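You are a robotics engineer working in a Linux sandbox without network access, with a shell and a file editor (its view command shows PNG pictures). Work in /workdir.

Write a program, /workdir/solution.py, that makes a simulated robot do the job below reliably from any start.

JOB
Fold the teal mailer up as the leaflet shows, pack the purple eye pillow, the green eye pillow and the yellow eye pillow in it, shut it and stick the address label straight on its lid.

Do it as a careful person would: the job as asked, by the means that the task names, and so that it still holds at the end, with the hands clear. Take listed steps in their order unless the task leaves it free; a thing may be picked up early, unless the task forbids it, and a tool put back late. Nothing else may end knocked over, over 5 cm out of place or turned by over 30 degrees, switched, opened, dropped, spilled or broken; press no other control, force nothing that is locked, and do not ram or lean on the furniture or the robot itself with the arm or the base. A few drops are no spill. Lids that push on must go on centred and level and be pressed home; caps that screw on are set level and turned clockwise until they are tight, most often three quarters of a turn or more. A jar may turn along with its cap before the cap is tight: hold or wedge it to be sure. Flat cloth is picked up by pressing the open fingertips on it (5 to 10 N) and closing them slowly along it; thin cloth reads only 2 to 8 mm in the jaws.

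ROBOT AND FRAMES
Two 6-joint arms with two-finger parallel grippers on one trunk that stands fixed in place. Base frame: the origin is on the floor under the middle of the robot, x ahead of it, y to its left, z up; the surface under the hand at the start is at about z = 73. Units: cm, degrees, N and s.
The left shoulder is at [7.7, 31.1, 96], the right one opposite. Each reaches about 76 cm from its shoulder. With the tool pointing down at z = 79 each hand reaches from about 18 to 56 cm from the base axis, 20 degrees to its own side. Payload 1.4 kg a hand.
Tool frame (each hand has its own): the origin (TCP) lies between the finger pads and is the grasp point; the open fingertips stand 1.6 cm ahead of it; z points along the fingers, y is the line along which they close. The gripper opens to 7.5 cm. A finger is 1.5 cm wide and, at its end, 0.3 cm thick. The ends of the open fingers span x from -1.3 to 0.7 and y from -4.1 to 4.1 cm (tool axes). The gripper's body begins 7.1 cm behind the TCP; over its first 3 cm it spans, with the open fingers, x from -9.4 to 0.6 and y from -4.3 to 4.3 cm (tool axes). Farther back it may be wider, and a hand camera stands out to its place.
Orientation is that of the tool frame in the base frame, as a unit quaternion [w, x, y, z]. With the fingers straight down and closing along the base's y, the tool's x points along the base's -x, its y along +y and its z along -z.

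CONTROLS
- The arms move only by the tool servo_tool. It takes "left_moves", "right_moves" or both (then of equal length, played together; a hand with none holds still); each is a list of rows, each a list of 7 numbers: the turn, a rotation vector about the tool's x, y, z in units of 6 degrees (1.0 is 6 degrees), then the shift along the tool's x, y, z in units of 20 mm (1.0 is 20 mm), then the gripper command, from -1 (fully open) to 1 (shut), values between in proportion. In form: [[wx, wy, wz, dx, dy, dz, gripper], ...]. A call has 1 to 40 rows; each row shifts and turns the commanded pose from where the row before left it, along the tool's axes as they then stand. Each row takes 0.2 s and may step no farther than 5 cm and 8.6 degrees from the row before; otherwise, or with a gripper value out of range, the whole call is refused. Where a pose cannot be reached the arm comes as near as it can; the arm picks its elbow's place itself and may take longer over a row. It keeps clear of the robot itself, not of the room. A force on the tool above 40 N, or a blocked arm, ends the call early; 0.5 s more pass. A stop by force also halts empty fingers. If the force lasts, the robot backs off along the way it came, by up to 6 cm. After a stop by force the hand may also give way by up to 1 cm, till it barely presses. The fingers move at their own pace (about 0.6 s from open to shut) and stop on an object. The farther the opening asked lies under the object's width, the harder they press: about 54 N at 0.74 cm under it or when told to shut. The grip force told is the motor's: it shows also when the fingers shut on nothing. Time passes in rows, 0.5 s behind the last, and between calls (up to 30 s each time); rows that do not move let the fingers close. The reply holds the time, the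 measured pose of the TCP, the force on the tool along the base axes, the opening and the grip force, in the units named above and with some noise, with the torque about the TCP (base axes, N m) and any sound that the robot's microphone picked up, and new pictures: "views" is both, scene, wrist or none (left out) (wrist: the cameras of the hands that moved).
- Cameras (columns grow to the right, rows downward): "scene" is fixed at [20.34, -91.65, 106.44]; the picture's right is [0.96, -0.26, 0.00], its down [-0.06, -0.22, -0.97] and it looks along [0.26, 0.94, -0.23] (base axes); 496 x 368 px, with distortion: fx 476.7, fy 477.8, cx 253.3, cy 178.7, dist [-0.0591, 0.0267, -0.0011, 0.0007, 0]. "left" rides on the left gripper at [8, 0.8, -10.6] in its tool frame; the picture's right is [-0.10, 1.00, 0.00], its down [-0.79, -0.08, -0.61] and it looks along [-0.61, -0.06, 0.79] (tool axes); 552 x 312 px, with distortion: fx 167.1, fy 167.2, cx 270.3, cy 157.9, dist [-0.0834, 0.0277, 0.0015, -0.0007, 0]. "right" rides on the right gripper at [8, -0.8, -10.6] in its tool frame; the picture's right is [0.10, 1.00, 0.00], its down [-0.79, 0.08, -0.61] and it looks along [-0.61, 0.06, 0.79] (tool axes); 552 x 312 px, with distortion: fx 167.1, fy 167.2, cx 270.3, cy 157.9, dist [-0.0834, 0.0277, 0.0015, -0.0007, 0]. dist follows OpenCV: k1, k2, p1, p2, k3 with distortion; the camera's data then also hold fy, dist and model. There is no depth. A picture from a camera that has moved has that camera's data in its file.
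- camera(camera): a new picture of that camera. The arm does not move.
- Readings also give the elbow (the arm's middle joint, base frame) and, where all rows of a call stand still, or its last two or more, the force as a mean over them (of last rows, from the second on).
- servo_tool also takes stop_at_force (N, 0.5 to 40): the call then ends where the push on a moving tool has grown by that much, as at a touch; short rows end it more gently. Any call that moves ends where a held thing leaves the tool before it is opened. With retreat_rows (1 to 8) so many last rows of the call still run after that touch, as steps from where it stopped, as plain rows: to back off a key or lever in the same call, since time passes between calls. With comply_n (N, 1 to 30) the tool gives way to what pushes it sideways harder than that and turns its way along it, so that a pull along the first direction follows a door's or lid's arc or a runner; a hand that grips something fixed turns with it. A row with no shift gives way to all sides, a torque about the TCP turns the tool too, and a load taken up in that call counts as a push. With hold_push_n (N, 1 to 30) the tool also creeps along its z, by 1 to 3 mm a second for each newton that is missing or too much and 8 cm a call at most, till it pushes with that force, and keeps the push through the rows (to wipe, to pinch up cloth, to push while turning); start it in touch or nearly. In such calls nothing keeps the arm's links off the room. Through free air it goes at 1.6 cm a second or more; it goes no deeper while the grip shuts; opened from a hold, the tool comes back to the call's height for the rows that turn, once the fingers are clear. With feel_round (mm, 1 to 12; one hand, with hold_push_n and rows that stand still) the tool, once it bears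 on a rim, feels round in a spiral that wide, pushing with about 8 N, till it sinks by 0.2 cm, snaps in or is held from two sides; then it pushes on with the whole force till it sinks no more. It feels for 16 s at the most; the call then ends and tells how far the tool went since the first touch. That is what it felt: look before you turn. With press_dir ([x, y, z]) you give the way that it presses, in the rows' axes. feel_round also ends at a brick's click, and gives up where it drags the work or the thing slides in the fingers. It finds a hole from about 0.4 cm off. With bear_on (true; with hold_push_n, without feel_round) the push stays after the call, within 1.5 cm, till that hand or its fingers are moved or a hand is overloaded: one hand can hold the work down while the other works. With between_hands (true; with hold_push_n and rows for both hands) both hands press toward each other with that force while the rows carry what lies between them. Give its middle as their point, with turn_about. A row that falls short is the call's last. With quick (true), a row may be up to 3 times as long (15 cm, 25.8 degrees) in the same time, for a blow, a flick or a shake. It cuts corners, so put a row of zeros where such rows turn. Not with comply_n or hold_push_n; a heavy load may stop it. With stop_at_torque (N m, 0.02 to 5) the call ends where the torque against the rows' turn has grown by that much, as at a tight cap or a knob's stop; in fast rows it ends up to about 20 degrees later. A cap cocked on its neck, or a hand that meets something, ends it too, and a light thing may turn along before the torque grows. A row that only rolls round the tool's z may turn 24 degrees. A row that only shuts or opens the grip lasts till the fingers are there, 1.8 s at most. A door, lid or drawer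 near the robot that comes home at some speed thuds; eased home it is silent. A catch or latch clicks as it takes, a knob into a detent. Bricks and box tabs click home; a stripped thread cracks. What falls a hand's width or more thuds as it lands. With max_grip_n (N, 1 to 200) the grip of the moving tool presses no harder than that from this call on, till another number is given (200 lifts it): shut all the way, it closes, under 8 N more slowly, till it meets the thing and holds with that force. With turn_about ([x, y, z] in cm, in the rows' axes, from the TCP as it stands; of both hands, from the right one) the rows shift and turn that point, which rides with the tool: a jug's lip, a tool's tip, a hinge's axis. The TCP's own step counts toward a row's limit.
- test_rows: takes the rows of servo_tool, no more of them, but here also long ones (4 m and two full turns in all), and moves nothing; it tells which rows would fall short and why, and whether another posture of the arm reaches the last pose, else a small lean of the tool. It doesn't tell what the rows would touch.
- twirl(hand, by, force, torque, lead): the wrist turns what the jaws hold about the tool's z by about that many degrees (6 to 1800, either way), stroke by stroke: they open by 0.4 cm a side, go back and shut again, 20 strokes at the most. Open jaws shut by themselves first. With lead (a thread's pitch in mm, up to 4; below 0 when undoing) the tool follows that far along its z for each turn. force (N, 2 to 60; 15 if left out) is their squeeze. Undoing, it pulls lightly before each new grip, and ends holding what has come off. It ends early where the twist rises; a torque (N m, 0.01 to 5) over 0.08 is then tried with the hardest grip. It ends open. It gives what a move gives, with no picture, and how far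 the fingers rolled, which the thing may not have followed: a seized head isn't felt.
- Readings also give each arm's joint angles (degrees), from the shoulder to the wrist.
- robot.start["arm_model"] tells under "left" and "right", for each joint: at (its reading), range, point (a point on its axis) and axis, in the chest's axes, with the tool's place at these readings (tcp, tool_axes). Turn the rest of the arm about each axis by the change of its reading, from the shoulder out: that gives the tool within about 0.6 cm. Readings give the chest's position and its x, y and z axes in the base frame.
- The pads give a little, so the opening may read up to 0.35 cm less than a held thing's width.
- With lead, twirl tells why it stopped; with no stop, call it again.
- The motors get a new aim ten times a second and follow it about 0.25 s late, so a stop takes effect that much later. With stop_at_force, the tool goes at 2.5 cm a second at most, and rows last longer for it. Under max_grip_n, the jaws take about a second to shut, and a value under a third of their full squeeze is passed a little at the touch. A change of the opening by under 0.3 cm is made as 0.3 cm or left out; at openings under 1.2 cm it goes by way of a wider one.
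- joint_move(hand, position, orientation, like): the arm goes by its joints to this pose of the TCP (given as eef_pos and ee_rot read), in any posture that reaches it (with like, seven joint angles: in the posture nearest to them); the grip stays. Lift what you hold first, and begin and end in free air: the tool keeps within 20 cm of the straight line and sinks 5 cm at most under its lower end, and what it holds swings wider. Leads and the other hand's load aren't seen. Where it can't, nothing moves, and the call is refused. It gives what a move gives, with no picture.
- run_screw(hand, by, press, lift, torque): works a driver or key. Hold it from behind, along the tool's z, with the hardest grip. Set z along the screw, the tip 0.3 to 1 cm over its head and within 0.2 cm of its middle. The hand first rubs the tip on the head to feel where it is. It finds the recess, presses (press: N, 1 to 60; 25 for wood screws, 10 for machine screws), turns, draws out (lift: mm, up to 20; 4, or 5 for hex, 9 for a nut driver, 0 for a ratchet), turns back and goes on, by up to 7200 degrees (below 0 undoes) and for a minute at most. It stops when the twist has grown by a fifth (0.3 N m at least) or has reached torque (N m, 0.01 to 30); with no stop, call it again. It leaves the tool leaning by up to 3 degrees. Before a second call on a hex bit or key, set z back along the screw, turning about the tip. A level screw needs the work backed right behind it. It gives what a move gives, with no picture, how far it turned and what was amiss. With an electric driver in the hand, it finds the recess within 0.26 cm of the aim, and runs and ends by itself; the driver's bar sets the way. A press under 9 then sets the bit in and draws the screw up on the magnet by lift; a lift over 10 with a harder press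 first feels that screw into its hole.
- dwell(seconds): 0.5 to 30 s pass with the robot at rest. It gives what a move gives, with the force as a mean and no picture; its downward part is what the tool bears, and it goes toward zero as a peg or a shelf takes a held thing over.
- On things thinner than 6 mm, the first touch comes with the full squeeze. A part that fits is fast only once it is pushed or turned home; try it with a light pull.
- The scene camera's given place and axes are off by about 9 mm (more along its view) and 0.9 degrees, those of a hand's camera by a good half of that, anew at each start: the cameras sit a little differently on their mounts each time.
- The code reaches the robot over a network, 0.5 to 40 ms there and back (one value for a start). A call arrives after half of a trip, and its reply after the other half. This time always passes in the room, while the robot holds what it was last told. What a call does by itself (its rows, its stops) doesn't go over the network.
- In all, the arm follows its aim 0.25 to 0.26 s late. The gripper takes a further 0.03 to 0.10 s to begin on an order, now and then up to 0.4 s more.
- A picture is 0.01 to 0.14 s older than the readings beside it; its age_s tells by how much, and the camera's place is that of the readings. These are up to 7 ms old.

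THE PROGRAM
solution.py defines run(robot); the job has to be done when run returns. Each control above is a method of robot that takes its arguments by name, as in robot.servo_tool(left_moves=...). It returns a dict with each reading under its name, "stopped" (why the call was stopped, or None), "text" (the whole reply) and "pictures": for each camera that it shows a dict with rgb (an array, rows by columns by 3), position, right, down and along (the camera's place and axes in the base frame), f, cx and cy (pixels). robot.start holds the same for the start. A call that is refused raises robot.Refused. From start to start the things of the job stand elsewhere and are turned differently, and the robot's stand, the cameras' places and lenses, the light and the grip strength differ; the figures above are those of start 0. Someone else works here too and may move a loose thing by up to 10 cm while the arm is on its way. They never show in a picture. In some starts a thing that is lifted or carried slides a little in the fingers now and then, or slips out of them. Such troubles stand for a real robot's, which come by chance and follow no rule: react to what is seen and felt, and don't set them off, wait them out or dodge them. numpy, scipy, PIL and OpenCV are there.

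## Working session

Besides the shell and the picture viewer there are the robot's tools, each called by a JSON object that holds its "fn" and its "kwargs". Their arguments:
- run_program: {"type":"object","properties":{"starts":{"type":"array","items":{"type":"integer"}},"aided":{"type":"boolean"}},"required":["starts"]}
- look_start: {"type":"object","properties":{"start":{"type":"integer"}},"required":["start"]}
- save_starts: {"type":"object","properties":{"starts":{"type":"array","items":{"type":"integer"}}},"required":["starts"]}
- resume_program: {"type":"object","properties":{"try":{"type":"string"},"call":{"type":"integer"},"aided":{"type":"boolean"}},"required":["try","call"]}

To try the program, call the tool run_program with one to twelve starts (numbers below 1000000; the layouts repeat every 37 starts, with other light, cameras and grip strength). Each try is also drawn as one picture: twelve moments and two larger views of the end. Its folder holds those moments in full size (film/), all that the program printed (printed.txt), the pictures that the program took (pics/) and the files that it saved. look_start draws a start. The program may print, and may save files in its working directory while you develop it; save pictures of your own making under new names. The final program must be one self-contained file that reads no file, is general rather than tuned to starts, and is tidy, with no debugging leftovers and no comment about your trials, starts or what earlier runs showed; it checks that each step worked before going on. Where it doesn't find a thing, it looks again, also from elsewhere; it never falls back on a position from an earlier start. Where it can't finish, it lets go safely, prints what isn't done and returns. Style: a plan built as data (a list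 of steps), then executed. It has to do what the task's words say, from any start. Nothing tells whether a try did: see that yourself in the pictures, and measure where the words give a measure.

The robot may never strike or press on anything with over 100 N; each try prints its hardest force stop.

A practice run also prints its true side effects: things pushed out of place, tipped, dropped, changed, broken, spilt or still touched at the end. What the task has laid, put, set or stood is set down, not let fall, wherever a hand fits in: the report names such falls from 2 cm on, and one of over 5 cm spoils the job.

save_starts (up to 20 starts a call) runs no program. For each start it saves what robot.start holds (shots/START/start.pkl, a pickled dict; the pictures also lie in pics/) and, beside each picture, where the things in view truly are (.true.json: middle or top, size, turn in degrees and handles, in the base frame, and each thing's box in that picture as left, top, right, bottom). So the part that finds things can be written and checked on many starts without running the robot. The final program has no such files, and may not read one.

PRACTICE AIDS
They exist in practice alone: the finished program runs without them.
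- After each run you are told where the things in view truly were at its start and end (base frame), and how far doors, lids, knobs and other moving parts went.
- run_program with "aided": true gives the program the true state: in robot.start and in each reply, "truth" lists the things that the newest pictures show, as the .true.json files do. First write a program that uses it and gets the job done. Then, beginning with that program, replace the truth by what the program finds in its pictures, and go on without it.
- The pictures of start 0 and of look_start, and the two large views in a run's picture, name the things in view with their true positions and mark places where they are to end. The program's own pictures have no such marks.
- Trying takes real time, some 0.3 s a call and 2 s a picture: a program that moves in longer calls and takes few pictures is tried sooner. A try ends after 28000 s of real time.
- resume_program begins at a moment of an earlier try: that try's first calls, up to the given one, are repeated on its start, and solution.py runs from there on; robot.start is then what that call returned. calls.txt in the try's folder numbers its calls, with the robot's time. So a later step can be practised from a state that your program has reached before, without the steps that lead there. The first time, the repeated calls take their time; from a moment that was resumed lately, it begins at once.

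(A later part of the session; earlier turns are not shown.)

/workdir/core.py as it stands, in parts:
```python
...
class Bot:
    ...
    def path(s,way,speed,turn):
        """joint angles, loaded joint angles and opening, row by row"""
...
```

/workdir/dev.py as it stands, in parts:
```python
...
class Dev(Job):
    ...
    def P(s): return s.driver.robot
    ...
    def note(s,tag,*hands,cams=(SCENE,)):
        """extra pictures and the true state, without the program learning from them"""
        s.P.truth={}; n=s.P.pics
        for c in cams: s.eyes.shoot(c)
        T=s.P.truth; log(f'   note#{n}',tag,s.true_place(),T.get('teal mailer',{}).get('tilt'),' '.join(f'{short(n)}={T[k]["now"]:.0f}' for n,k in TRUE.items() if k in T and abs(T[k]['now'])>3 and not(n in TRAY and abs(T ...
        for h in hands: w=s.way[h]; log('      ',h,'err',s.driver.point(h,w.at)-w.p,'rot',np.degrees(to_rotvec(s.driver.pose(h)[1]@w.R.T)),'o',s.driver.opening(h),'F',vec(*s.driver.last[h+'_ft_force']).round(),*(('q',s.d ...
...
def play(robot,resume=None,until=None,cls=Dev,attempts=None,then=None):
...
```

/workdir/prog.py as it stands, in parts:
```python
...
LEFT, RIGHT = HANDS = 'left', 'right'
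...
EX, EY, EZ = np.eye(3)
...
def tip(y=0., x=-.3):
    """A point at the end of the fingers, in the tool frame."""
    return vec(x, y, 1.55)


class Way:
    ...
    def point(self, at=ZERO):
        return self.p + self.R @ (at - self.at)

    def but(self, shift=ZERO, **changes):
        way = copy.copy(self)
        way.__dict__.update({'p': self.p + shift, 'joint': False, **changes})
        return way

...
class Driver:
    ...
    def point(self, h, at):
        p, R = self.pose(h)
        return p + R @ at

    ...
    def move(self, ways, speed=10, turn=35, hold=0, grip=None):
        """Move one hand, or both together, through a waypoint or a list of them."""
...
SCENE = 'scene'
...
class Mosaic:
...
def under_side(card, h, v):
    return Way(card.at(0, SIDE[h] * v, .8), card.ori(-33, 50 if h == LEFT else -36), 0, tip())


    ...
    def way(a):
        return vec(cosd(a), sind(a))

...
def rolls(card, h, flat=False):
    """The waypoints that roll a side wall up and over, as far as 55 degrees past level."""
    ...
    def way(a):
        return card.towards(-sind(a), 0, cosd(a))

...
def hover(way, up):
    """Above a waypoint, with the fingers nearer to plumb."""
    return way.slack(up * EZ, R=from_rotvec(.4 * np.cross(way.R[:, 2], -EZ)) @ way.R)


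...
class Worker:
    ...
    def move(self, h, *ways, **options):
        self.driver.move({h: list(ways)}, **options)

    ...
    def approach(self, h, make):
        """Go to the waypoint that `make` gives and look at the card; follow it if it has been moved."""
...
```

```bash
cd /workdir; cat src/7b_moves.py src/9_plan.py; cat dev.py
```

```text
# ---------------------------------------------------------------- getting about

def hover(way, up):
    """Above a waypoint, with the fingers nearer to plumb."""
    return way.slack(up * EZ, R=from_rotvec(.4 * np.cross(way.R[:, 2], -EZ)) @ way.R)


def home(h):
    return Way(vec(31, 33 * SIDE[h], 93), DOWN)


class Worker:
    """Moves the hands round the things on the table and keeps track of the card."""

    def __init__(self, robot):
        self.driver = Driver(robot)
        self.eyes, self.arm, self.way = Eyes(self.driver), self.driver.arm, self.driver.way
        self.card, self.blocks, self.unsure, self.rivals, self.sites, self.held = None, {}, {}, [], {}, {}

    def move(self, h, *ways, **options):
        self.driver.move({h: list(ways)}, **options)

    def room(self, h, Q, opening, card, fingers=False, other=None):
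        """Room to spare at each posture, with the other hand where it is or at the waypoint given."""
        g = OTHER[h]
        q, o = (self.arm[g].joints(other), other.o) if other else (self.driver.aim[g], self.way[g].o)
        room = clearance(self.arm[h].balls(Q, opening), self.arm[g].balls(q, o), card, self.blocks, fingers)
        return np.min(list(room.values()), 0)

    def rooms(self, h, ways, card=None, other=None):
        """Room to spare at each waypoint, counting that of the joints too."""
        Q = self.arm[h].solve(np.array([w.point() for w in ways]), np.array([w.R for w in ways]))
        pressing = Q + [self.arm[h].sag(q, way, 1) for q, way in zip(Q, ways)]
        return np.min([self.room(h, Q, ways[0].o or 0, card, other=other), (Arm.margin(Q) - 4) / 3,
                       clearance(self.arm[h].balls(pressing, 0))['shelf'] + 1.2], 0)

    def choose(self, h, make, *choices, card=None, other=None):
        """The first choice for which the waypoints that `make` gives have room, or else the roomiest; and its room."""
        options = sorted(itertools.product(*map(enumerate, choices)), key=lambda o: sum(rank for rank, _ in o))
        options = [[value for _, value in option] for option in options]
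        rooms = self.rooms(h, [way for option in options for way in make(*option)], card, other)
        rooms = np.minimum(rooms.reshape(len(options), -1).min(1), .2)
        return options[rooms.argmax()], rooms.max()

    def route(self, h, goal, opening):
        """Postures that lead to the goal round the card, the other things and the other arm."""
        arm, start, card = self.arm[h], self.driver.aim[h], self.card and self.card.raised()

        def room(Q):
            tips = arm.balls(Q, opening)[0][..., 2].min(-1) - TABLE - 1
            return np.minimum(self.room(h, Q, opening, card, fingers=True), tips)

        def lack(vias):
            stops = [start, *vias, goal]
            Q = np.vstack([np.linspace(a, b, int(np.abs(b - a).max() / 3) + 2) for a, b in zip(stops, stops[1:])])
            away = norm(arm.true(Q)[0][:, None] - places)
            return (np.minimum((at_ends - .3 + .2 * away).min(1), 1.5) - room(Q)).max()

        at_ends, places = room(np.array([start, goal])), arm.true(np.array([start, goal]))[0]
        random, best = np.random.default_rng(0), (lack([]), [])
        for i in range(240):
            if best[0] <= 0:
                break
            vias = []
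            for t in [random.uniform(.2, .8)] if i % 2 else (.1, .9):
                p, R = arm.true(start + t * (goal - start))
                aside = vec(-4, 3 * SIDE[h], 6) + 5 * random.normal(size=3)
                vias.append(arm.solve(p + aside * min(.4 + i / 30, 1.5), R))
            if arm.margin(np.array(vias)).min() > 3:
                best = min(best, (lack(vias), vias), key=lambda found: found[0])
        if best[0] > 2.5:
            raise Trouble(f'no free way for the {h} hand')
        return best[1]

    def go(self, h, way):
        """Travel through free air."""
        self.driver.set_offset(h, ZERO)
        vias = self.route(h, self.arm[h].joints(way), max(way.o or 0, self.way[h].o))
        vias = [Way(*self.arm[h].true(q), way.o, joint=True) for q in vias]
        self.move(h, *vias, way.but(joint=True), speed=24, turn=42)

    def lift(self, h, shift):
        self.move(h, self.way[h].slack(), self.way[h].slack(shift), speed=14)

    def home(self, *hands):
        for h in hands:
            self.go(h, home(h))

    def accept(self, h):
        """Let a hand that has taken hold of something stay where it has got to."""
        way = self.way[h]
        self.move(h, way.but((self.driver.point(h, way.at) - way.p) * (1, 1, 0)))

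    def require(self, condition, trouble):
        if not condition:
            raise Trouble(trouble)

    def gap(self, h, expected):
        """The opening of a hand."""
        return self.driver.opening(h)

    def require_grip(self, h, what, thickness=.3, tolerance=.2):
        self.require(abs(self.gap(h, thickness) - thickness) < tolerance, f'the {h} hand does not hold the {what}')

    def require_bent(self, name, low, high=180):
        angle = self.card.angle[name]
        self.require(low <= angle <= high, f'the {name} panel stands at {angle:.0f} degrees')

    def let_go(self, h):
        """Open a hand a little and draw it back along its fingers, or upwards if there is no room for that."""
        way = self.way[h].slack()
        self.move(h, way)
        if self.driver.opening(h) < 2.5:
            way = way.but(o=2.5)
            self.move(h, way, hold=2, grip=200)
        (up, back), _ = self.choose(h, lambda up, back: [way.but(back * unit(up * EZ - way.R[:, 2]))],
                                    (0, 1, 4), (8, 5))
        self.move(h, way.but(back * unit(up * EZ - way.R[:, 2])), speed=8)

    def free_hands(self):
        """Take the hands off the card, however they hold it."""
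        for h in sorted(HANDS, key=lambda h: norm(self.way[h].F)):
            near = cKDTree(self.card.cloud()).query(self.driver.point(h, tip()))[0] < 5 if self.card else False
            if near and h not in self.held:
                self.let_go(h)

    def give_up(self):
        """Let go of everything and take the hands away, as far as that can be done."""
        self.held.clear()
        for action in (self.free_hands, *(lambda h=h: self.go(h, home(h).but(o=3)) for h in HANDS)):
            with contextlib.suppress(Trouble, self.driver.robot.Refused):
                action()

    def recover(self):
        self.free_hands()
        if self.card:
            self.unsure = {name: 12 for name in self.unsure}
            self.inspect(*(h for h in HANDS if h not in self.held))

    def expect(self, angles, doubt=10, *rivals):
        """The next look starts from these angles, and also from any rivals."""
        self.card, self.rivals = self.card.copy(angles=angles), self.rivals + list(rivals)
        self.unsure.update(dict.fromkeys(angles, doubt))

    def views(self, *cameras):
        return [self.eyes.view(self.eyes.shoot(camera)) for camera in cameras]

    def look(self, *hands, aim=None):
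        """Fit the card to new pictures; tells whether it was seen. The hand `aim` learns how far off it stands."""
        views = self.views(*hands, SCENE)
        fit = track([self.card, *(self.card.copy(angles=angles) for angles in self.rivals)], views, self.unsure)
        if fit.matched < 30 or fit.share < .5:
            return False
        self.card = self.card.copy(fit.card.place(), {name: fit.card.angle[name] for name in self.unsure})
        self.rivals = []
        self.unsure = {name: 3 if name in ('front', 'back', 'lid') else min(fit.doubt[name], 6) for name in self.unsure}
        if aim:
            error, eye = fit.errors[hands.index(aim)], views[hands.index(aim)].p
            offset = error[:3] + np.cross(np.radians(error[3:]), self.driver.point(aim, tip()) - eye)
            self.driver.set_offset(aim, np.clip(offset, -.5, .5))
        return True

    def approach(self, h, make):
        """Go to the waypoint that `make` gives and look at the card; follow it if it has been moved."""
        for _ in range(3):
            before = make()
            self.go(h, before)
            if not self.look(h, aim=h):
                self.inspect(h)
                self.go(h, make())
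                return
            if norm(make().p - before.p) < 1.5:
                return

    def inspect(self, *hands):
        """Look at the card from one place after another until it is seen."""
        for u, v, z, tilt, lean in ((-9, 19, 15, -20, 20), (-12, 10, 20, -25, 5), (0, 27, 20, 0, 35)):
            for h in hands:
                self.go(h, Way(self.card.at(u, SIDE[h] * v, z), self.card.ori(tilt, SIDE[h] * lean)))
            if self.look(*hands):
                return
        raise Trouble('the mailer is not in sight')


# ---------------------------------------------------------------- the plan

# A stage has its steps and, afterwards, the steps that take the hands off. When a step fails, the hands let go, the
# card is looked at and the stage starts anew, unless the crease named in `done` is bent so far by then.
Stage = collections.namedtuple('Stage', 'name steps afterwards done', defaults=([], None))
PLAN = [
    Stage('find the things', [('survey',), ('choose_sites',)]),
    Stage('clear the work place', [('clear_pillows',)], [('home', LEFT)]),
    Stage('lay the mailer straight',
          [('prise', RIGHT, 'right inner', (0, -3, 3), -17.9, 6.37, (-15, 0, -28, 12), (45, 50), 20),
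           ('lay_straight',)]),
    Stage('raise the back wall',
          [('prise', LEFT, 'left wing', [19.6], 9.7, 5.34, (-35, -45), [38], 11), ('raise_back',)], done=('back', 45)),
    Stage('crease the back wall', [('crease_back',)]),
    Stage('slide the mailer back', [('carry_by_lid',)], [('home', RIGHT)]),
    Stage('fold the front and the right side',
          [('clamp_front',), ('fold_ear', LEFT, 'back'), ('fold_ear', LEFT, 'front'), ('tap_back',), ('hold_ears',),
           ('fold_ear', RIGHT, 'back'), ('fold_ear', RIGHT, 'front'), ('lock_side', RIGHT)],
          [('off_side', LEFT), ('home', LEFT), ('off_side', RIGHT)], ('right outer', 80)),
    Stage('fold the left side',
          [('take_tray', LEFT, 1.5, 1, -38, 12), ('fold_ear', LEFT, 'back'), ('fold_ear', LEFT, 'front'),
           ('flatten_wing',), ('lock_side', LEFT)],
          [('off_side', LEFT), ('home', LEFT), ('slide_tray', 'pack', 1), ('off_side', RIGHT), ('home', RIGHT)],
          ('left outer', 80)),
    *[Stage(f'pack the {colour} eye pillow', [('pack', colour)]) for colour in COLOURS],
    Stage('fold the flaps of the lid',
          [('home', LEFT), ('take_tray', 'lid', -1, 3, -42, 10), ('fold_tuck',), ('start_wing', LEFT),
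           ('fold_wing', LEFT), ('off_side', RIGHT), ('start_wing', RIGHT), ('fold_wing', RIGHT),
           ('off_wing', RIGHT, 0, 2), ('crease_lid',)], done=('lid', 18)),
    Stage('tuck the lid in', [('bend_tuck',), ('lower_lid',), ('press_lid',)], done=('lid', 64)),
    Stage('press the lid home', [('press_home',)], [('home', LEFT)]),
    Stage('take the label', [('take_label',)]),
    Stage('stick the label on', [('lay_label',), ('press_label',), ('check_label',)]),
    Stage('take the hands away', [('home', *HANDS)]),
]
ATTEMPTS = 3


def do_steps(job, steps):
    """Gives the trouble, if there is any."""
    try:
        for name, *arguments in steps:
            getattr(job, name)(*arguments)
    except (Trouble, job.driver.robot.Refused) as trouble:
        return trouble
    return None


def do_stage(job, stage):
    """Gives the last trouble if the stage has not worked in the end."""
    trouble = do_steps(job, stage.steps)
    for _ in range(ATTEMPTS - 1):
        if not trouble:
            break
        trouble = do_steps(job, [('recover',)])
        if not trouble and stage.done and job.bent(*stage.done):
            return None
        trouble = trouble or do_steps(job, stage.steps)
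    return trouble or do_steps(job, stage.afterwards) and do_steps(job, [('recover',)])


def run(robot):
    job = Job(robot)
    for i, stage in enumerate(PLAN):
        trouble = do_stage(job, stage)
        if trouble:
            job.give_up()
            print(f'Could not {stage.name}: {trouble}. Not done: ' + ', '.join(rest.name for rest in PLAN[i:]) + '.')
            return
    print('The mailer is folded, packed, shut and labelled.')
"""Development wrapper: logging, truth comparison, resuming."""
import sys,pickle,glob,time,traceback,os
sys.path.insert(0,'/workdir')
import prog
from prog import *
np.set_printoptions(precision=1,suppress=True,linewidth=200)
TRUE={'front':'front wall','back':'back wall','lid':'lid','tuck':'tuck flap'}
for w in HANDS: TRUE.update({f'{w} front ear':w+' front ear',f'{w} back ear':w+' back ear',f'{w} outer':w+' outer wall',f'{w} top':w+' wall top',f'{w} inner':w+' inner wall',f'{w} wing':w+' lid wing'})
def short(n): return n if ' ' not in n else n[0].upper()+''.join(w[0] for w in n.split()[1:])
def log(*a):
    with open('log.txt','a') as f: print(*[round(x,2) if isinstance(x,float) else x for x in a],file=f)
class Proxy:
    loud=30
    def __init__(s,robot,n=0): s.r=robot; s.start=robot.start; s.Refused=robot.Refused; s.n=n; s.truth={}; s.pillows=[]; s.pics=0; s.clock=robot.start['clock']; s.said=set()
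    def __getattr__(s,name):
        def call(**k):
            s.n+=1; r=getattr(s.r,name)(**k); s.clock=r.get('clock',s.clock); s.pics+=len(r.get('pictures') or ()) if name=='camera' else 0
            if name=='camera':
                T=r.get('truth') or []; T=T['things'] if isinstance(T,dict) else T
                s.truth.update({t['name'].replace('teal mailer ',''):t for t in T}); s.pillows=[t for t in T if t['name']=='eye pillow']
            if r.get('stopped'): log('    STOP',r['stopped'][:70],'of',len(k.get('left_moves') or k.get('right_moves') or ()))
            for h in HANDS:
                if name=='servo_tool' and h+'_moves' in k and norm(vec(*r[h+'_ft_force']))>s.loud: log(f'    force[{s.n}]',h,vec(*r[h+'_ft_force']).round())
            for l in r['text'].split('\n'):
                if any(w in l for w in('leant','click','thud','crack','out of reach','fell short','struck')) and l not in s.said: log('    !!',l[:130]); s.said.add(l)
            return r
        return call
class Dev(Job):
    gauge=None; extra=True
    @property
    def P(s): return s.driver.robot
    def true_place(s):
        m=s.P.truth.get('teal mailer')
        if m and s.gauge:
            e,t=s.gauge; return np.r_[e[:2]+(rot(EZ,e[2]-t[2])@vec(*(vec(*m['centre'][:2])-t[:2]),0))[:2],wrap(m['yaw']+90+e[2]-t[2])]
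    def to_mine(s,p):
        e,t=s.gauge; return vec(*e[:2],0)+rot(EZ,e[2]-t[2])@(vec(*p)-vec(*t[:2],0))
    def survey(s):
        super().survey(); m=s.P.truth.get('teal mailer')
        if m: s.gauge=s.card.place(),vec(*m['centre'][:2],m['yaw']+90)
        log('   card',s.card.place(),'true',s.gauge and s.gauge[1],{n:(*b.centre[:2].round().astype(int).tolist(),round(b.yaw)) for n,b in s.blocks.items()})
    def choose_sites(s): super().choose_sites(); log('   sites',{k:v.tolist() for k,v in s.sites.items()})
    def views(s,*cams): s.P.truth={}; s.seen=super().views(*cams); return s.seen
    def look(s,*hands,aim=None):
        before,unsure,rivals=s.card,dict(s.unsure),s.rivals; t0=time.process_time(); ok=super().look(*hands,aim=aim); T=s.P.truth; tp=s.true_place(); f=prog.LAST[0]
        ang={n:T[k]['now'] for n,k in TRUE.items() if k in T}
        txt=' '.join(f'{short(n)}={ang[n]:.0f}'+(f'({s.card.angle[n]:.0f})' if abs(ang[n]-s.card.angle[n])>3.5 else '') if n in ang else f'{short(n)}=?{s.card.angle[n]:.0f}' for n in NAMES[1:] if (abs(ang[n])>3 or abs(s.card.angle[n])>3 if n in ang else not T and abs(s.card.angle[n])>3) and not(n in ang and 'top' in n or n in ang and abs(ang[n]-90)<6 and abs(s.card.angle[n]-90)<6 and n in TRAY and s.card.angle[n.split()[0]+' outer' if ' ' in n else 'left outer']>80))
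        tilt=T.get('teal mailer',{}).get('tilt',0)
        log(f'   look#{s.P.pics-len(s.seen)}',''.join(h[0] for h in hands),'' if ok else 'UNSEEN',f'{f.matched}/{f.missed}',s.card.place(),'err' if tp is not None else '',(s.card.place()-tp) if tp is not None else '',f'tilt {tilt}' if tilt>1 else '',txt,('off '+str(s.arm[aim].offset)) if aim and norm(s.arm[aim].offset)>.25 else '')
        pickle.dump(dict(card=before,rivals=rivals,unsure=unsure,after=s.card,views=[pack(v) for v in s.seen],fitted=[(v.p,v.R) for v in f.views],true=(tp,ang)),open(f'look{s.P.pics-len(s.seen):03d}.pkl','wb'))
        return ok
    def note(s,tag,*hands,cams=(SCENE,)):
        """extra pictures and the true state, without the program learning from them"""
        s.P.truth={}; n=s.P.pics
        for c in cams: s.eyes.shoot(c)
        T=s.P.truth; log(f'   note#{n}',tag,s.true_place(),T.get('teal mailer',{}).get('tilt'),' '.join(f'{short(n)}={T[k]["now"]:.0f}' for n,k in TRUE.items() if k in T and abs(T[k]['now'])>3 and not(n in TRAY and abs(T[k]['now']-90)<(3 if 'ear' in n or 'left' in n else 0.0))))
        for h in hands: w=s.way[h]; log('      ',h,'err',s.driver.point(h,w.at)-w.p,'rot',np.degrees(to_rotvec(s.driver.pose(h)[1]@w.R.T)),'o',s.driver.opening(h),'F',vec(*s.driver.last[h+'_ft_force']).round(),*(('q',s.driver.q(h).round()) if Arm.margin(s.driver.q(h))<10 else ()))
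    def trace(s,step,*args,cams=(SCENE,RIGHT),skip=0):
        move=s.driver.move; n=[0]
        def traced(ways,*a,**k):
            move(ways,*a,**k); n[0]+=1
            if n[0]>skip: s.note(f'{step} {n[0]}',*ways,cams=cams)
        s.driver.move=traced
        try: getattr(s,step)(*args)
        except Trouble as e: log('  TROUBLE',e)
        finally: del s.driver.move
    def gap(s,h,e):
        o=super().gap(h,e); s.gaps.append(o); return o
    def hold_down(s,*a):
        super().hold_down(*a); w=s.way[RIGHT]; log('   pin err',s.driver.point(RIGHT,w.at)-w.p)
    def pinch_up(s,h,way,*a):
        ok=super().pinch_up(h,way,*a); log('   pinch',ok,s.gaps); s.gaps=[]; return ok
    def route(s,h,goal,opening):
        v=super().route(h,goal,opening)
        if prog.LAST[1]>.3: log('   route short',prog.LAST[1])
        return v
    def see_pillow(s,c):
        ok=super().see_pillow(c); b=s.blocks[c]; t=min(s.P.pillows,key=lambda t:norm(s.to_mine(t['centre'])-b.centre),default=None) if s.gauge else None
        log(f'   pillow#{s.P.pics-1}',c,ok,b.centre,round(b.yaw),*(('err',b.centre-s.to_mine(t['centre']),round(wrap(b.yaw-t['yaw']-90,180)),'tilt',t['tilt']) if t else ())); return ok
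    def see_label(s):
        ok=super().see_label(); b=s.blocks['label']; t=s.P.truth.get('address label')
        log(f'   label#{s.P.pics-1}',ok,b.centre,round(b.yaw),*(('err',b.centre-s.to_mine(t['centre']),round(wrap(b.yaw-t['yaw']-90,180))) if t and s.gauge else ())); return ok
    def carry_pillow(s,c,way,goal): ok=super().carry_pillow(c,way,goal); log('   carried',c,way.p,'->',goal.p,ok,s.gaps); s.gaps=[]; return ok
    def latch_side(s,h):
        s.note('rolled',h,cams=(SCENE,h)); ok=super().latch_side(h); log('   latch',ok,s.gaps); s.gaps=[]; s.note('latched',cams=(SCENE,h)); return ok
    def see_hold(s):
        h=s.held[RIGHT]; super().see_hold(); log(f'   hold#{s.P.pics-1}',vec(*h),'->',vec(*s.held[RIGHT]),'label',{k:v for k,v in s.P.truth.get('address label',{}).items() if k in('yaw','tilt')})
    def check_label(s):
        try: super().check_label()
        finally:
            t,f=s.P.truth.get('address label'),prog.LAST[2]; o=on_lid(s.card,0)
            log(f'   LABEL#{s.P.pics-1}',f and((f.centre-o)@s.card.axes(),f.yaw),'true',t and s.gauge and((s.to_mine(t['centre'])-o)@s.card.axes(),round(wrap(t['yaw']+90+s.gauge[0][2]-s.gauge[1][2]-s.card.yaw,180),1),t['tilt'],t['foot_top_z']))
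    def drag(s,c): log('   drag',c); super().drag(c)
def pack(v):
    v=copy.copy(v); v.rgb=np.float16(v.rgb); v.coarse=None; return v
def unpack(v):
    v=copy.copy(v); v.rgb=np.float32(v.rgb); return v
def find_label(*a,f=prog.find_label): prog.LAST[2]=f(*a); return prog.LAST[2]
prog.find_label=find_label
prog.LAST=[None,0,None]; _track=prog.track
def track(*a): prog.LAST[0]=_track(*a); return prog.LAST[0]
prog.track=track
def dump(job,where):
    P=job.driver.robot; keep=job.driver.last; job.driver.robot=None; job.seen=None; job.driver.last={k:v for k,v in keep.items() if k not in('pictures','truth')}
    pickle.dump((job.__dict__,where),open(f'state{P.n:04d}.pkl','wb')); job.driver.robot=P; job.driver.last=keep
def play(robot,resume=None,until=None,cls=Dev,attempts=None,then=None):
    where=(0,0); t0=time.time()
    if resume:
        d,n=resume; job=cls.__new__(cls); job.__dict__,where=pickle.load(open(glob.glob(f'/workdir/runs/{d}/state{n:04d}.pkl')[0],'rb')); job.driver.robot=Proxy(robot,n)
    else: job=cls(Proxy(robot))
    job.gaps=[]; P=job.driver.robot; job.driver.__dict__.setdefault('adrift',set()); job.__dict__.setdefault('rivals',[])
    if resume: job.driver.last=robot.start if 'left_eef_pos' in robot.start else job.driver.last
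    if then: return then(job)
    for i,(name,steps,after,done) in enumerate(PLAN):
        if i<where[0]: continue
        if until is not None and i>until: break
        for attempt in range(attempts or ATTEMPTS):
            j=0
            try:
                if attempt: log('  RECOVER'); job.recover()
                if attempt and done and job.bent(*done): log('  done already'); break
                for j,(step,*args) in enumerate(steps+after):
                    if not attempt and (i,j)<where: continue
                    dump(job,(i,j)); log(f'[{P.n}] t={P.clock:.0f} {i}.{j}',step,*[a for a in args if isinstance(a,str)]); job.gaps=[]; P.said=set()
                    getattr(job,step)(*args)
                    if job.gaps: log('   gaps',job.gaps)
                break
            except (Trouble,robot.Refused) as e:
                log('  TROUBLE',e,job.gaps); job.extra and job.note('trouble',cams=(SCENE,*HANDS))
                if j>=len(steps): job.recover(); break
            except Exception: log(traceback.format_exc()); print('crash',name); return
        else: print('gave up:',name); log('GAVE UP',round(time.time()-t0),'s real'); return
    dump(job,(i,0)); job.extra and job.note('end',cams=(SCENE,)); log(f'[{P.n}] END t={P.clock:.0f}',round(time.time()-t0),'s real')
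```

```bash
cd /workdir; cat solution.py; cat runs/100_start14/log.txt; cat crop.py; ls runs/100_start14/pics | head -50
```

```text
import sys; sys.path.insert(0,'/workdir')
from dev import *
def then(s):
    s.trace('roll_side',RIGHT,cams=(SCENE,RIGHT))
    s.trace('latch_side',RIGHT)
def run(robot): play(robot,resume=('097_start14',297),then=then)
   note#0 roll_side 1 [40.9 -7.7  0.6] 0 front=87 back=92 Lw=16 Ri=42
       right err [-0.2 -0.3 -0.1] rot [-0.1  0.2 -0.2] o 0.0 F [ 2. -1. -1.]
   look#2 r  209/14 [41.1 -7.7  1.2] err [ 0.2 -0.   0.6]  front=87(81) back=92 Lfe=90 Lbe=90 Lw=16 Ri=42(47) 
   note#4 roll_side 2 [40.9 -7.7  0.6] 0 front=86 back=92 Lw=16 Ri=42
       left err [-0.8  0.3 -0.5] rot [0.9 1.4 0.1] o 0.28 F [-1.  1.  4.]
   note#6 roll_side 3 [40.9 -7.7  0.6] 0 front=86 back=92 Lw=16 Ri=42
       left err [-0.8  0.4 -0.8] rot [1.1 1.6 0.2] o 0.28 F [0. 0. 0.]
   note#8 roll_side 4 [40.9 -7.7  0.6] 0 front=86 back=91 Lw=16 Ri=42
       left err [-0.8  0.5 -0.9] rot [1.3 1.9 0.2] o 0.28 F [-0.  1. -0.]
   note#10 roll_side 5 [40.9 -7.7  0.6] 0 front=86 back=91 Lw=16 Ri=42
       left err [-0.9  0.5 -1.1] rot [1.3 2.  0.2] o 0.28 F [ 0. -0.  1.]
   note#12 roll_side 6 [40.8 -7.6  1.6] 0 front=86 back=91 Lw=16 Ri=42
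       left err [-0.9  0.6 -1.1] rot [1.5 2.1 0.1] o 0.28 F [ 0. -1. -0.]
   note#14 roll_side 7 [40.8 -7.6  1.6] 0 front=86 back=91 Lw=16 Ri=42
       left err [-1.   0.6 -1.1] rot [ 1.4  2.2 -0. ] o 0.22 F [ 1. -1.  1.]
   note#16 roll_side 8 [40.8 -7.6  1.6] 0 front=86 Ri=51
       right err [ 0.2 -0.3  0. ] rot [-0.4 -0.1 -0.3] o 0.0 F [ 1. -1. -1.]
   note#18 roll_side 9 [40.8 -7.5  1.6] 0 Ro=8 Rt=10 Ri=101 Rw=-5
       right err [ 0.3 -0.5 -0.2] rot [-1.1 -0.6 -0.9] o 6.5 F [-0. -3.  2.]
   note#20 roll_side 10 [40.6 -7.3  1.6] 0 Ro=6 Rt=10 Ri=100 Rw=-5
       left err [-1.5  0.7 -0.9] rot [1.5 3.5 0. ] o 0.28 F [-0. -0. 15.]
   note#22 roll_side 11 [40.6 -7.3  1.6] 0 Ro=6 Rt=10 Ri=100 Rw=-5
       left err [-1.5  0.7 -0.9] rot [1.4 3.5 0.2] o 0.22 F [-2.  3. 15.]
   note#24 roll_side 12 [40.6 -7.3  1.6] 0 Ri=69 Rw=-5
       right err [-1.2  0.1 -0.8] rot [0.1 2.3 1. ] o 3.22 F [-1.  1.  1.]
   note#26 rolled [40.6 -7.3  1.6] 0 Ri=69 Rw=-5
       right err [-1.2  0.1 -0.8] rot [0.1 2.3 1. ] o 3.22 F [-1.  1.  1.]
   note#28 latch_side 1 [40.6 -7.4  0.6] 0 Ri=69 Rw=-5
       right err [-0.2  0.3 -0.2] rot [0.2 0.6 0.9] o 0.22 F [ 1.  2. -0.]
   latch False [0.22, 0.22]
   note#30 latched [40.6 -7.4  0.6] 0 Ri=69 Rw=-5
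"""crop.py RUN_startS scale cols idx... (idx as in log.txt: look#/note#)"""
import cv2,numpy as np,sys,glob
d='/workdir/runs/'+sys.argv[1].replace('_','_start') if 'start' not in sys.argv[1] else '/workdir/runs/'+sys.argv[1]
fs=sorted(glob.glob(d+'/pics/*.png'),key=lambda f:int(f.split('/')[-1].split('_')[0])); fs=[f for f in fs if not f.split('/')[-1].startswith('000')]; fs=fs[1:] if 'scene' in fs[0] and 'scene' in fs[1] else fs; k=float(sys.argv[2]); cols=int(sys.argv[3]); T=[]
for n in sys.argv[4:]:
    f=fs[int(n)]; im=cv2.imread(f)
    if 'scene' in f: im=im[70:330,80:410]
    else: im=cv2.resize(im[:,78:474],(330,260),interpolation=cv2.INTER_AREA)
    im=cv2.resize(im,None,fx=k,fy=k,interpolation=cv2.INTER_CUBIC); cv2.putText(im,n+f.split('_')[-1][0],(5,18),0,.6,(0,255,255),2); T.append(im)
T+=[T[0]*0]*(-len(T)%cols); cv2.imwrite('/workdir/v/a.png',np.vstack([np.hstack(T[i:i+cols]) for i in range(0,len(T),cols)]))
338_scene.json
338_scene.png
340_scene.json
340_scene.png
341_right.json
341_right.png
342_right.json
342_right.png
343_scene.json
343_scene.png
345_scene.json
345_scene.png
346_right.json
346_right.png
348_scene.json
348_scene.png
349_right.json
349_right.png
351_scene.json
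351_scene.png
352_right.json
352_right.png
354_scene.json
354_scene.png
355_right.json
355_right.png
357_scene.json
357_scene.png
358_right.json
358_right.png
360_scene.json
360_scene.png
361_right.json
361_right.png
363_scene.json
363_scene.png
364_right.json
364_right.png
366_scene.json
366_scene.png
367_right.json
367_right.png
369_scene.json
369_scene.png
370_right.json
370_right.png
372_scene.json
372_scene.png
373_right.json
373_right.png
```

```bash
cd /workdir; for s in 3 4 7 9 10 14; do echo "== $s"; grep -n -A12 "6.4 hold_ears" runs/097_start$s/log.txt | cut -c1-230 | head -24; done
```

```text
== 3
55:[220] t=352 6.4 hold_ears
56-   look#76 l  216/8 [40.9 -8.9 -1.6] err [-0.  -0.3 -0. ]  front=87 Lfe=86 Lbe=86 Lw=12 Ri=32(37) 
57-   gaps [0.23]
58-[234] t=374 6.5 fold_ear right back
59-   look#78 r  233/20 [39.8  0.2 -1. ] err [ 0.5 -0.2 -0.5]  front=87 back=91(95) Lfe=89 Lbe=90 Lw=12 Rbe=-12 
60-   look#80 r  212/17 [39.8  0.3 -1.3] err [ 0.5 -0.1 -0.7]  front=87 back=91 Lfe=89 Lbe=90 Rbe=91 
61-[241] t=386 6.6 fold_ear right front
62-   look#82 r  277/25 [39.6  0.2 -0.7] err [ 0.3 -0.2 -0.2]  front=87 back=91 Lfe=89 Lbe=90 Lw=12 
63-   look#84 r  256/36 [39.3  0.1 -0.6] err [ 0.1 -0.3 -0. ]  front=87 Lfe=89 Lbe=90 Rfe=86 Rbe=90 
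64-[248] t=395 6.7 lock_side right
65-   look#86 r  174/20 [39.3  0.2 -0.4] err [ 0.1 -0.2  0.1]  front=87 back=91 Lfe=89 Lbe=90 Lw=12 Ri=32(37) 
66-    STOP stopped in row 13 (right hand): the held thing left the tool; the comm of 13
67-   note#88 rolled [39.9  1.5  1.4] 0 Rfe=85 Ro=23 Rt=10 Ri=68
--
95:[355] t=526 6.4 hold_ears
96-   look#118 l  228/12 [39.3  0.5 -4.3] err [-0.  -0.2  0.3]  front=87 Lfe=83 Lbe=86 Lw=12 Rfe=85 Rbe=89 Ro=41(49) Ri=68(78) 
97-   gaps [0.23]
98-[369] t=549 6.5 fold_ear right back
99-[369] t=549 6.6 fold_ear right front
100-[369] t=549 6.7 lock_side right
101-   look#120 r  158/47 [39.7  0.2 -1.6] err [ 0.2 -0.3 -2.1]  front=87 back=90(95) Lfe=89 Lbe=89 Lw=12 Ri=62(74) 
102-    STOP stopped in row 13 (right hand): the held thing left the tool; the comm of 13
103-   note#122 rolled [39.9  0.7  2.4] 0 Rt=37 Ri=115
104-       right err [-0.6  0.2 -0.4] rot [0.2 1.4 0.9] o 3.08 F [-1. -1.  2.]
== 4
65:[246] t=382 6.4 hold_ears
66-   look#87 l  244/31 [40.6  0.  -2.5] err [ 0.  -0.   0.3]  front=86 Lfe=86 Lbe=83 Lw=11 Ri=33 
67-   gaps [0.22]
68-[260] t=404 6.5 fold_ear right back
69-   look#89 r  281/37 [41.3  2.4  2. ] err [ 0.   0.1 -0.2]  front=86 back=92 Lfe=87 Lbe=88(94) Lw=11 Rbe=-11 Rw=-6 
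70-   look#91 r  274/13 [42.4  3.7  6.3] err [-0.1 -0.   0.1]  back=92 Lfe=88 Lbe=88(94) Rbe=94 Rw=-6 
71-[267] t=416 6.6 fold_ear right front
72-   look#93 r  295/11 [42.4  3.7  6.3] err [-0.1  0.   0.1]  front=86 back=92 lid=1 Lfe=88 Lbe=88(94) Lw=11 
73-   look#95 r  333/19 [42.4  3.7  6.3] err [-0.1 -0.   0.1]  front=86 Lfe=88 Lbe=88(95) Rfe=87(80) Rbe=94 Rw=-6 
74-[274] t=425 6.7 lock_side right
75-   look#97 r  324/11 [42.4  3.7  6.2] err [-0.1  0.  -0. ]  front=86 back=92 Lfe=88 Lbe=88(96) Lw=11 Ri=33 
76-    STOP stopped in row 13 (right hand): the held thing left the tool; the comm of 13
77-   note#99 rolled [42.8  4.5  7.2] 0 Rfe=86 Ro=23 Rt=10 Ri=68 Rw=-6
== 7
61:[245] t=385 6.4 hold_ears
62-   look#84 l  207/52 [40.4  0.1 -4. ] err [-0.   0.  -0.5]  front=86(91) Lfe=86 Lbe=82(88) Lw=16 Ri=30 
63-   gaps [0.22]
64-[259] t=409 6.5 fold_ear right back
65-   look#86 r  272/54 [39.1  4.5  0.9] err [-0.   0.1 -0.5]  front=87 back=92 Lfe=89 Lbe=89(95) Lw=16 Rbe=-13 Rw=-6 off [-0.3 -0.1 -0.3]
66-   look#88 r  260/48 [40.3  5.9  5.6] err [-0.1  0.2  0.1]  front=87 lid=2(6) Lfe=89 Lbe=89(66) Lw=16 Rbe=86 Rw=-6 
67-[266] t=420 6.6 fold_ear right front
68-   look#90 r  289/33 [40.3  6.   5.5] err [-0.1  0.3  0. ]  front=87 back=92 lid=2(7) Lfe=89 Lbe=89(66) Lw=16 
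69-   look#92 r  286/27 [40.3  5.8  5.6] err [-0.   0.1  0.2]  front=87 lid=2 Lfe=89 Lbe=89(66) Rfe=90(84) Rbe=86 Rw=-6 
70-[273] t=430 6.7 lock_side right
71-   look#94 r  216/36 [40.3  5.8  5.7] err [-0.   0.1  0.2]  front=87 back=92 Lfe=89 Lbe=89(66) Lw=16 Ri=30 
72-   note#96 rolled [40.2  5.4  5.5] 0 Ri=63
73-       right err [-0.9 -0.1 -1. ] rot [-0.8  1.9  0.9] o 3.23 F [-0. -1.  1.]
--
98:[348] t=517 6.4 hold_ears
99-   look#124 l  253/11 [40.3  4.9  0.1] err [-0.  -0.1 -0.4]  front=86 Lfe=85 Lbe=82 Lw=16 Rfe=56(89) Rbe=51 Ri=62(49) 
100-   gaps [0.22]
101-[361] t=538 6.5 fold_ear right back
102-   look#126 r  312/28 [40.1  5.2  0.6] err [0.1 0.  0.2]  front=86 Lfe=89 Lbe=89(94) Lw=16 Rbe=51 Ri=62(49) Rw=-6 off [-0.3 -0.  -0.3]
103-   look#128 r  265/37 [40.2  5.3  1.1] err [ 0.   0.1 -0.4]  back=92 Lfe=89 Lbe=89(95) Rfe=70(88) Rbe=98 Rw=-6 
104-[368] t=550 6.6 fold_ear right front
105-[368] t=550 6.7 lock_side right
106-   look#130 r  238/9 [40.2  5.4  1.4] err [ 0.   0.2 -0.1]  front=87 back=92 Lfe=89 Lbe=89(96) Lw=16 Ri=58(48) 
107-   note#132 rolled [40.1  5.2  1.5] 0 Rbe=98 Ri=62
== 9
73:[303] t=451 6.4 hold_ears
74-   look#100 l  237/12 [39.9 -1.5 -6.1] err [-0.   0.1  0.3]  front=86 Lfe=89 Lbe=88 Lw=13 Ri=29 
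75-   gaps [0.23]
76-[318] t=474 6.5 fold_ear right back
77-   look#102 r  274/24 [40.8 -1.4 -0.5] err [-0.   0.1 -0.1]  front=86(90) back=90 Lfe=92 Lbe=91(96) Lw=13 Rbe=-14 
78-   look#104 r  240/27 [40.8 -1.5 -0.2] err [-0.1  0.   0.2]  front=86(90) back=90 Lfe=92 Lbe=91(97) Rbe=90(94) 
79-[325] t=485 6.6 fold_ear right front
80-   look#106 r  293/22 [40.8 -1.4 -0.6] err [-0.1  0.1 -0.2]  front=86 back=90 Lfe=92 Lbe=91(98) Lw=13 
81-   look#108 r  270/20 [40.8 -1.5 -0.3] err [-0.1  0.1  0.1]  front=86 back=90 Lfe=92 Lbe=91(98) Rfe=86 Rbe=89(94) 
82-[332] t=494 6.7 lock_side right
83-   look#110 r  212/14 [40.8 -1.4 -0.2] err [-0.1  0.1  0.2]  front=86(81) back=90 Lfe=92 Lbe=91(98) Lw=13 Ri=29 
84-   note#112 rolled [41.  -1.5 -0.4] 0 Rt=10 Ri=138
85-       right err [ 0.   0.1 -0.1] rot [-0.5  0.1  0.2] o 3.0 F [-0. -1.  3.]
== 10
62:[251] t=384 6.4 hold_ears
63-   look#87 l  301/17 [40.4 -1.5 -5.4] err [ 0.1 -0.1 -0.8]  front=86 Lfe=87 Lbe=83 Lw=13 Ri=30 
64-   gaps [0.23]
65-[265] t=408 6.5 fold_ear right back
66-   look#89 r  267/28 [39.   8.4  0.4] err [ 0.1 -0.  -0. ]  front=87 back=92 Lfe=89 Lbe=89 Lw=13 Rbe=-12 
67-   look#91 r  254/19 [39.   8.4  0.7] err [ 0.1 -0.1 -0.7]  front=87 back=92 Lfe=89 Lbe=89 Rbe=97 
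68-[272] t=419 6.6 fold_ear right front
69-   look#93 r  300/17 [39.1  8.3  0.6] err [ 0.1 -0.1 -0.8]  front=87 back=92 Lfe=89 Lbe=89 Lw=13 
70-   look#95 r  315/21 [39.1  8.3  0.6] err [ 0.1 -0.2 -0.8]  front=87 Lfe=89 Lbe=89(93) Rfe=88 Rbe=97 
71-[279] t=429 6.7 lock_side right
72-   look#97 r  260/18 [39.   8.4  0.6] err [ 0.1  0.  -0.8]  front=87 back=92 Lfe=89 Lbe=89(93) Lw=13 Ri=30 
73-    STOP stopped in row 13 (right hand): the held thing left the tool; the comm of 13
74-   note#99 rolled [39.2  8.6  1.4] 0 Rt=9 Ri=134
--
102:[375] t=542 6.4 hold_ears
103-   look#129 l  245/26 [39.6  8.2 -1.7] err [ 0.1 -0.2 -0.1]  front=86 Lfe=85 Lbe=83 Lw=14 Rfe=81(90) Rbe=87 Ro=36(50) Ri=82(69) 
104-   gaps [0.29]
105-[388] t=564 6.5 fold_ear right back
106-[388] t=564 6.6 fold_ear right front
107-[388] t=564 6.7 lock_side right
108-   look#131 r  276/36 [39.5  8.5 -1. ] err [ 0.  -0.  -0.4]  front=86(76) back=92 Lfe=89 Lbe=89(94) Lw=14 Ro=40 Ri=82(73) 
109-   note#133 rolled [40.2  9.   3.4] 0 Rbe=97 Ro=83 Rt=35 Ri=94
110-       right err [2.  1.9 3.6] rot [ 3.6 -5.9  0.2] o 3.17 F [-2. -1.  8.]
111-   latch False [0.0, 0.0]
== 14
67:[269] t=408 6.4 hold_ears
68-   look#94 l  306/5 [40.2 -7.5 -4.4] err [0.1 0.  0. ]  front=86 Lfe=87 Lbe=81 Lw=16 Ri=42(47) 
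69-   gaps [0.22]
70-[283] t=429 6.5 fold_ear right back
71-   look#96 r  225/6 [41.  -7.8  0.9] err [ 0.1 -0.1  0.3]  front=87(81) back=92 Lfe=90 Lbe=90 Lw=16 Rbe=-11 Rw=-5 
72-   look#98 r  180/12 [41.  -7.6  1. ] err [0.1 0.1 0.4]  front=87(81) back=92 Lfe=90 Lbe=90 Rbe=88 Rw=-5 
73-[290] t=441 6.6 fold_ear right front
74-   look#100 r  249/8 [41.  -7.6  1. ] err [0.1 0.1 0.4]  front=87 back=92 Lfe=90 Lbe=90 Lw=16 Ri=42(47) 
75-   look#102 r  245/30 [41.  -7.7  0.9] err [0.1 0.  0.3]  front=87(82) Lfe=90 Lbe=90 Rfe=88(84) Rbe=87(91) Rw=-5 
76-[297] t=450 6.7 lock_side right
77-   look#104 r  211/10 [41.1 -7.7  1.2] err [0.2 0.  0.6]  front=87(81) back=92 Lfe=90 Lbe=90 Lw=16 Ri=42(47) 
78-   note#106 rolled [40.9 -7.7  0.6] 0 Ri=66
79-       right err [-1.2  0.2 -0.8] rot [0.1 2.6 0.9] o 3.22 F [-1. -0.  0.]
--
104:[372] t=534 6.4 hold_ears
105-   look#134 l  289/11 [41.7 -7.7 -3. ] err [0.1 0.1 0.4]  front=86 Lfe=85 Lbe=81 Lw=16 Rfe=57(89) Rbe=87 Ri=65(53) 
106-   gaps [0.22]
107-[386] t=555 6.5 fold_ear right back
108-[386] t=555 6.6 fold_ear right front
109-[386] t=555 6.7 lock_side right
110-   look#136 r  295/18 [41.9 -7.6 -2.1] err [0.1 0.  0.3]  front=86 back=92 Lfe=88 Lbe=88 Lw=16 Ri=65(52) 
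111-   note#138 rolled [41.7 -7.6 -2.4] 0 Ri=66
112-       right err [-1.1  0.2 -0.9] rot [0.  2.2 1. ] o 3.18 F [ 1. -0.  1.]
113-   latch False [0.22, 0.22]
```

```bash
cd /workdir; cat > solution.py <<'E'
import sys; sys.path.insert(0,'/workdir')
from dev import *
def then(s):
    h=RIGHT; held=s.way[LEFT]
    s.note('start',LEFT,cams=(SCENE,LEFT))
    s.move(LEFT,held.but(F=-4*EZ),hold=2)
    s.note('4N',LEFT,cams=(SCENE,))
    for i in range(4):
        s.move(LEFT,s.way[LEFT].but(.35*EZ),hold=3,grip=8)
        s.note(f'up {i} z={s.driver.point(LEFT,tip())[2]:.2f}',LEFT,cams=(SCENE,))
        if s.P.truth['back wall']['now']<88.5: break
    s.move(LEFT,s.way[LEFT].but(),hold=3,grip=200)
    s.note('held',LEFT,cams=(SCENE,LEFT))
    s.approach(h, lambda: hover(under_side(s.card, h, 25.7), 9))
    card=s.card; ways=rolls(card,h,False)
    s.move(h, under_side(card, h, 25.7), under_side(card, h, 20.5))
    for i,w in enumerate(ways):
        s.move(h,w,speed=8); s.note(f'w{i}',h,cams=(SCENE,RIGHT))
def run(robot): play(robot,resume=('097_start14',297),then=then)
E
```

```text
(no output)
```

{"fn": "resume_program", "kwargs": {"try": "097_start14", "call": 297, "aided": true}}

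```text
start 14: the program crashed; ended at 453 s after 6 calls; force stops 0; side effects: order box is still touched; order box left front ear is still touched; order box left back ear is still touched; picture: runs/101_start14/film.png
truly, at the start (base frame, cm): teal mailer middle [43.4, -1.7, 73.1], turned -124.0 degrees; eye pillow middle [34.2, 34.3, 73.9], turned -34.0 degrees; teal mailer inside top [43.7, -2.0, 73.3], turned -124.0 degrees; eye pillow middle [57.4, 36.8, 73.9], turned 136.0 degrees; eye pillow middle [68.7, 22.3, 73.9], turned 37.0 degrees; address label middle [51.5, -42.4, 80.5], turned -81.0 degrees; teal mailer left front ear middle [42.9, 14.9, 73.1], turned to -0.0 degrees (shut 90.0, open 0.0); teal mailer right front ear middle [27.7, -7.4, 73.1], turned to -0.0 degrees (shut 90.0, open 0.0); teal mailer front wall middle [35.2, 3.8, 73.1], turned to 0.0 degrees (shut 90.0, open 0.0); teal mailer right wall top middle [33.4, -16.4, 73.1], turned to 0.0 degrees (shut 90.0, open 0.0); teal mailer right outer wall middle [35.4, -13.4, 73.1], turned to 0.0 degrees (shut 90.0, open 0.0); teal mailer right inner wall middle [31.4, -19.3, 73.1], turned to 0.0 degrees (shut 90.0, open 0.0); teal mailer left outer wall middle [51.3, 9.9, 73.1], turned to 0.0 degrees (shut 90.0, open 0.0); teal mailer left wall top middle [53.3, 12.9, 73.1], turned to 0.0 degrees (shut 90.0, open 0.0); teal mailer left inner wall middle [55.3, 15.8, 73.1], turned to 0.0 degrees (shut 90.0, open 0.0); foam insert middle [41.7, 48.5, 75.3], turned -89.0 degrees
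truly, at the end (base frame, cm): teal mailer middle [42.0, -8.2, 73.1], turned -89.0 degrees; eye pillow middle [34.2, 34.3, 73.9], turned -34.0 degrees; teal mailer inside top [42.4, -8.2, 73.3], turned -89.0 degrees; eye pillow middle [57.4, 36.8, 73.9], turned 136.0 degrees; eye pillow middle [68.7, 22.3, 73.9], turned 37.0 degrees; address label middle [51.5, -42.4, 80.5], turned -81.0 degrees; teal mailer left front ear middle [38.0, 2.3, 76.5], turned to 89.5 degrees (shut 90.0, open 0.0); teal mailer left outer wall middle [41.8, 5.9, 73.2], turned to 0.0 degrees (shut 90.0, open 0.0); teal mailer left back ear middle [45.4, 2.4, 76.2], turned to 89.5 degrees (shut 90.0, open 0.0); teal mailer left wall top middle [41.7, 9.5, 73.2], turned to 0.0 degrees (shut 90.0, open 0.0); teal mailer right front ear middle [38.4, -18.9, 76.5], turned to 87.5 degrees (shut 90.0, open 0.0); teal mailer right lid wing middle [48.9, -20.2, 86.3], turned to -4.6 degrees (shut 90.0, open 0.0); teal mailer left inner wall middle [41.6, 13.0, 73.2], turned to -0.0 degrees (shut 90.0, open 0.0); teal mailer right back ear middle [45.8, -18.7, 76.2], turned to 87.4 degrees (shut 90.0, open 0.0); teal mailer front wall middle [35.2, -8.3, 76.4], turned to 86.4 degrees (shut 90.0, open 0.0); teal mailer lid middle [48.5, -8.0, 86.1], turned to -1.4 degrees (shut 90.0, open 0.0)
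truly, parts that move: teal mailer left front ear turns from 90 (shut) to 0 (open) degrees: -0 at the start, -0 to 89.5 on the way, 89.5 at the end; teal mailer right front ear turns from 90 (shut) to 0 (open) degrees: -0 at the start, -0 to 87.9 on the way, 87.5 at the end; teal mailer front wall turns from 90 (shut) to 0 (open) degrees: 0 at the start, 0 to 86.6 on the way, 86.4 at the end; teal mailer right wall top turns from 90 (shut) to 0 (open) degrees: 0 at the start, 0 to 0 on the way, 0 at the end; teal mailer right outer wall turns from 90 (shut) to 0 (open) degrees: 0 at the start, 0 to 0 on the way, 0 at the end; teal mailer right inner wall turns from 90 (shut) to 0 (open) degrees: 0 at the start, 0 to 0 on the way, 0 at the end; teal mailer left outer wall turns from 90 (shut) to 0 (open) degrees: 0 at the start, 0 to 0 on the way, 0 at the end; teal mailer left wall top turns from 90 (shut) to 0 (open) degrees: 0 at the start, 0 to 0 on the way, 0 at the end
Traceback (most recent call last):
  File "solution.py", line 19, in run
    def run(robot): play(robot,resume=('097_start14',297),then=then)
                    ~~~~^^^^^^^^^^^^^^^^^^^^^^^^^^^^^^^^^^^^^^^^^^^^
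  File "/workdir/dev.py", line 113, in play
    if then: return then(job)
                    ~~~~^^^^^
  File "solution.py", line 11, in then
    if s.P.truth['back wall']['now']<88.5: break
       ~~~~~~~~~^^^^^^^^^^^^^
KeyError: 'back wall'
```

```bash
cd /workdir; cat runs/101_start14/log.txt
```

```text
   note#0 start [40.9 -7.7  0.6] 0 front=87 Rw=-5
       left err [-1.2  0.3 -0.9] rot [ 0.9  2.4 -0.1] o 0.22 F [-1.  2. 12.]
   note#2 4N [40.9 -7.7  0.6] 0 front=87 Rw=-5
       left err [-0.8  0.4 -0.6] rot [0.8 1.6 0.1] o 0.22 F [-0.  1.  4.]
   note#3 up 0 z=73.56 [40.9 -7.7  0.6] 0 front=86 Rw=-5
       left err [-0.8  0.3 -0.9] rot [1.  1.5 0.2] o 0.28 F [ 1. -0.  1.]
```

```bash
cd /workdir; cat > solution.py <<'E'
import sys; sys.path.insert(0,'/workdir')
from dev import *
def then(s):
    h=RIGHT; held=s.way[LEFT]
    s.approach(h, lambda: hover(under_side(s.card, h, 25.7), 9))
    s.move(LEFT,held.but(F=-4*EZ),hold=2)
    s.note('4N',LEFT,cams=(RIGHT,))
    for i in range(5):
        s.move(LEFT,s.way[LEFT].but(.35*EZ),hold=3,grip=8)
        s.note(f'up {i} z={s.driver.point(LEFT,tip())[2]:.2f}',LEFT,cams=(RIGHT,))
        if s.P.truth['back wall']['now']<88.5: break
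    s.move(LEFT,s.way[LEFT].but(),hold=3,grip=200)
    s.note('held',LEFT,cams=(RIGHT,LEFT))
    card=s.card; ways=rolls(card,h,False)
    s.move(h, under_side(card, h, 25.7), under_side(card, h, 20.5))
    for i,w in enumerate(ways):
        s.move(h,w,speed=8); s.note(f'w{i}',h,cams=(SCENE,RIGHT))
def run(robot): play(robot,resume=('097_start14',297),then=then)
E
```

```text
(no output)
```

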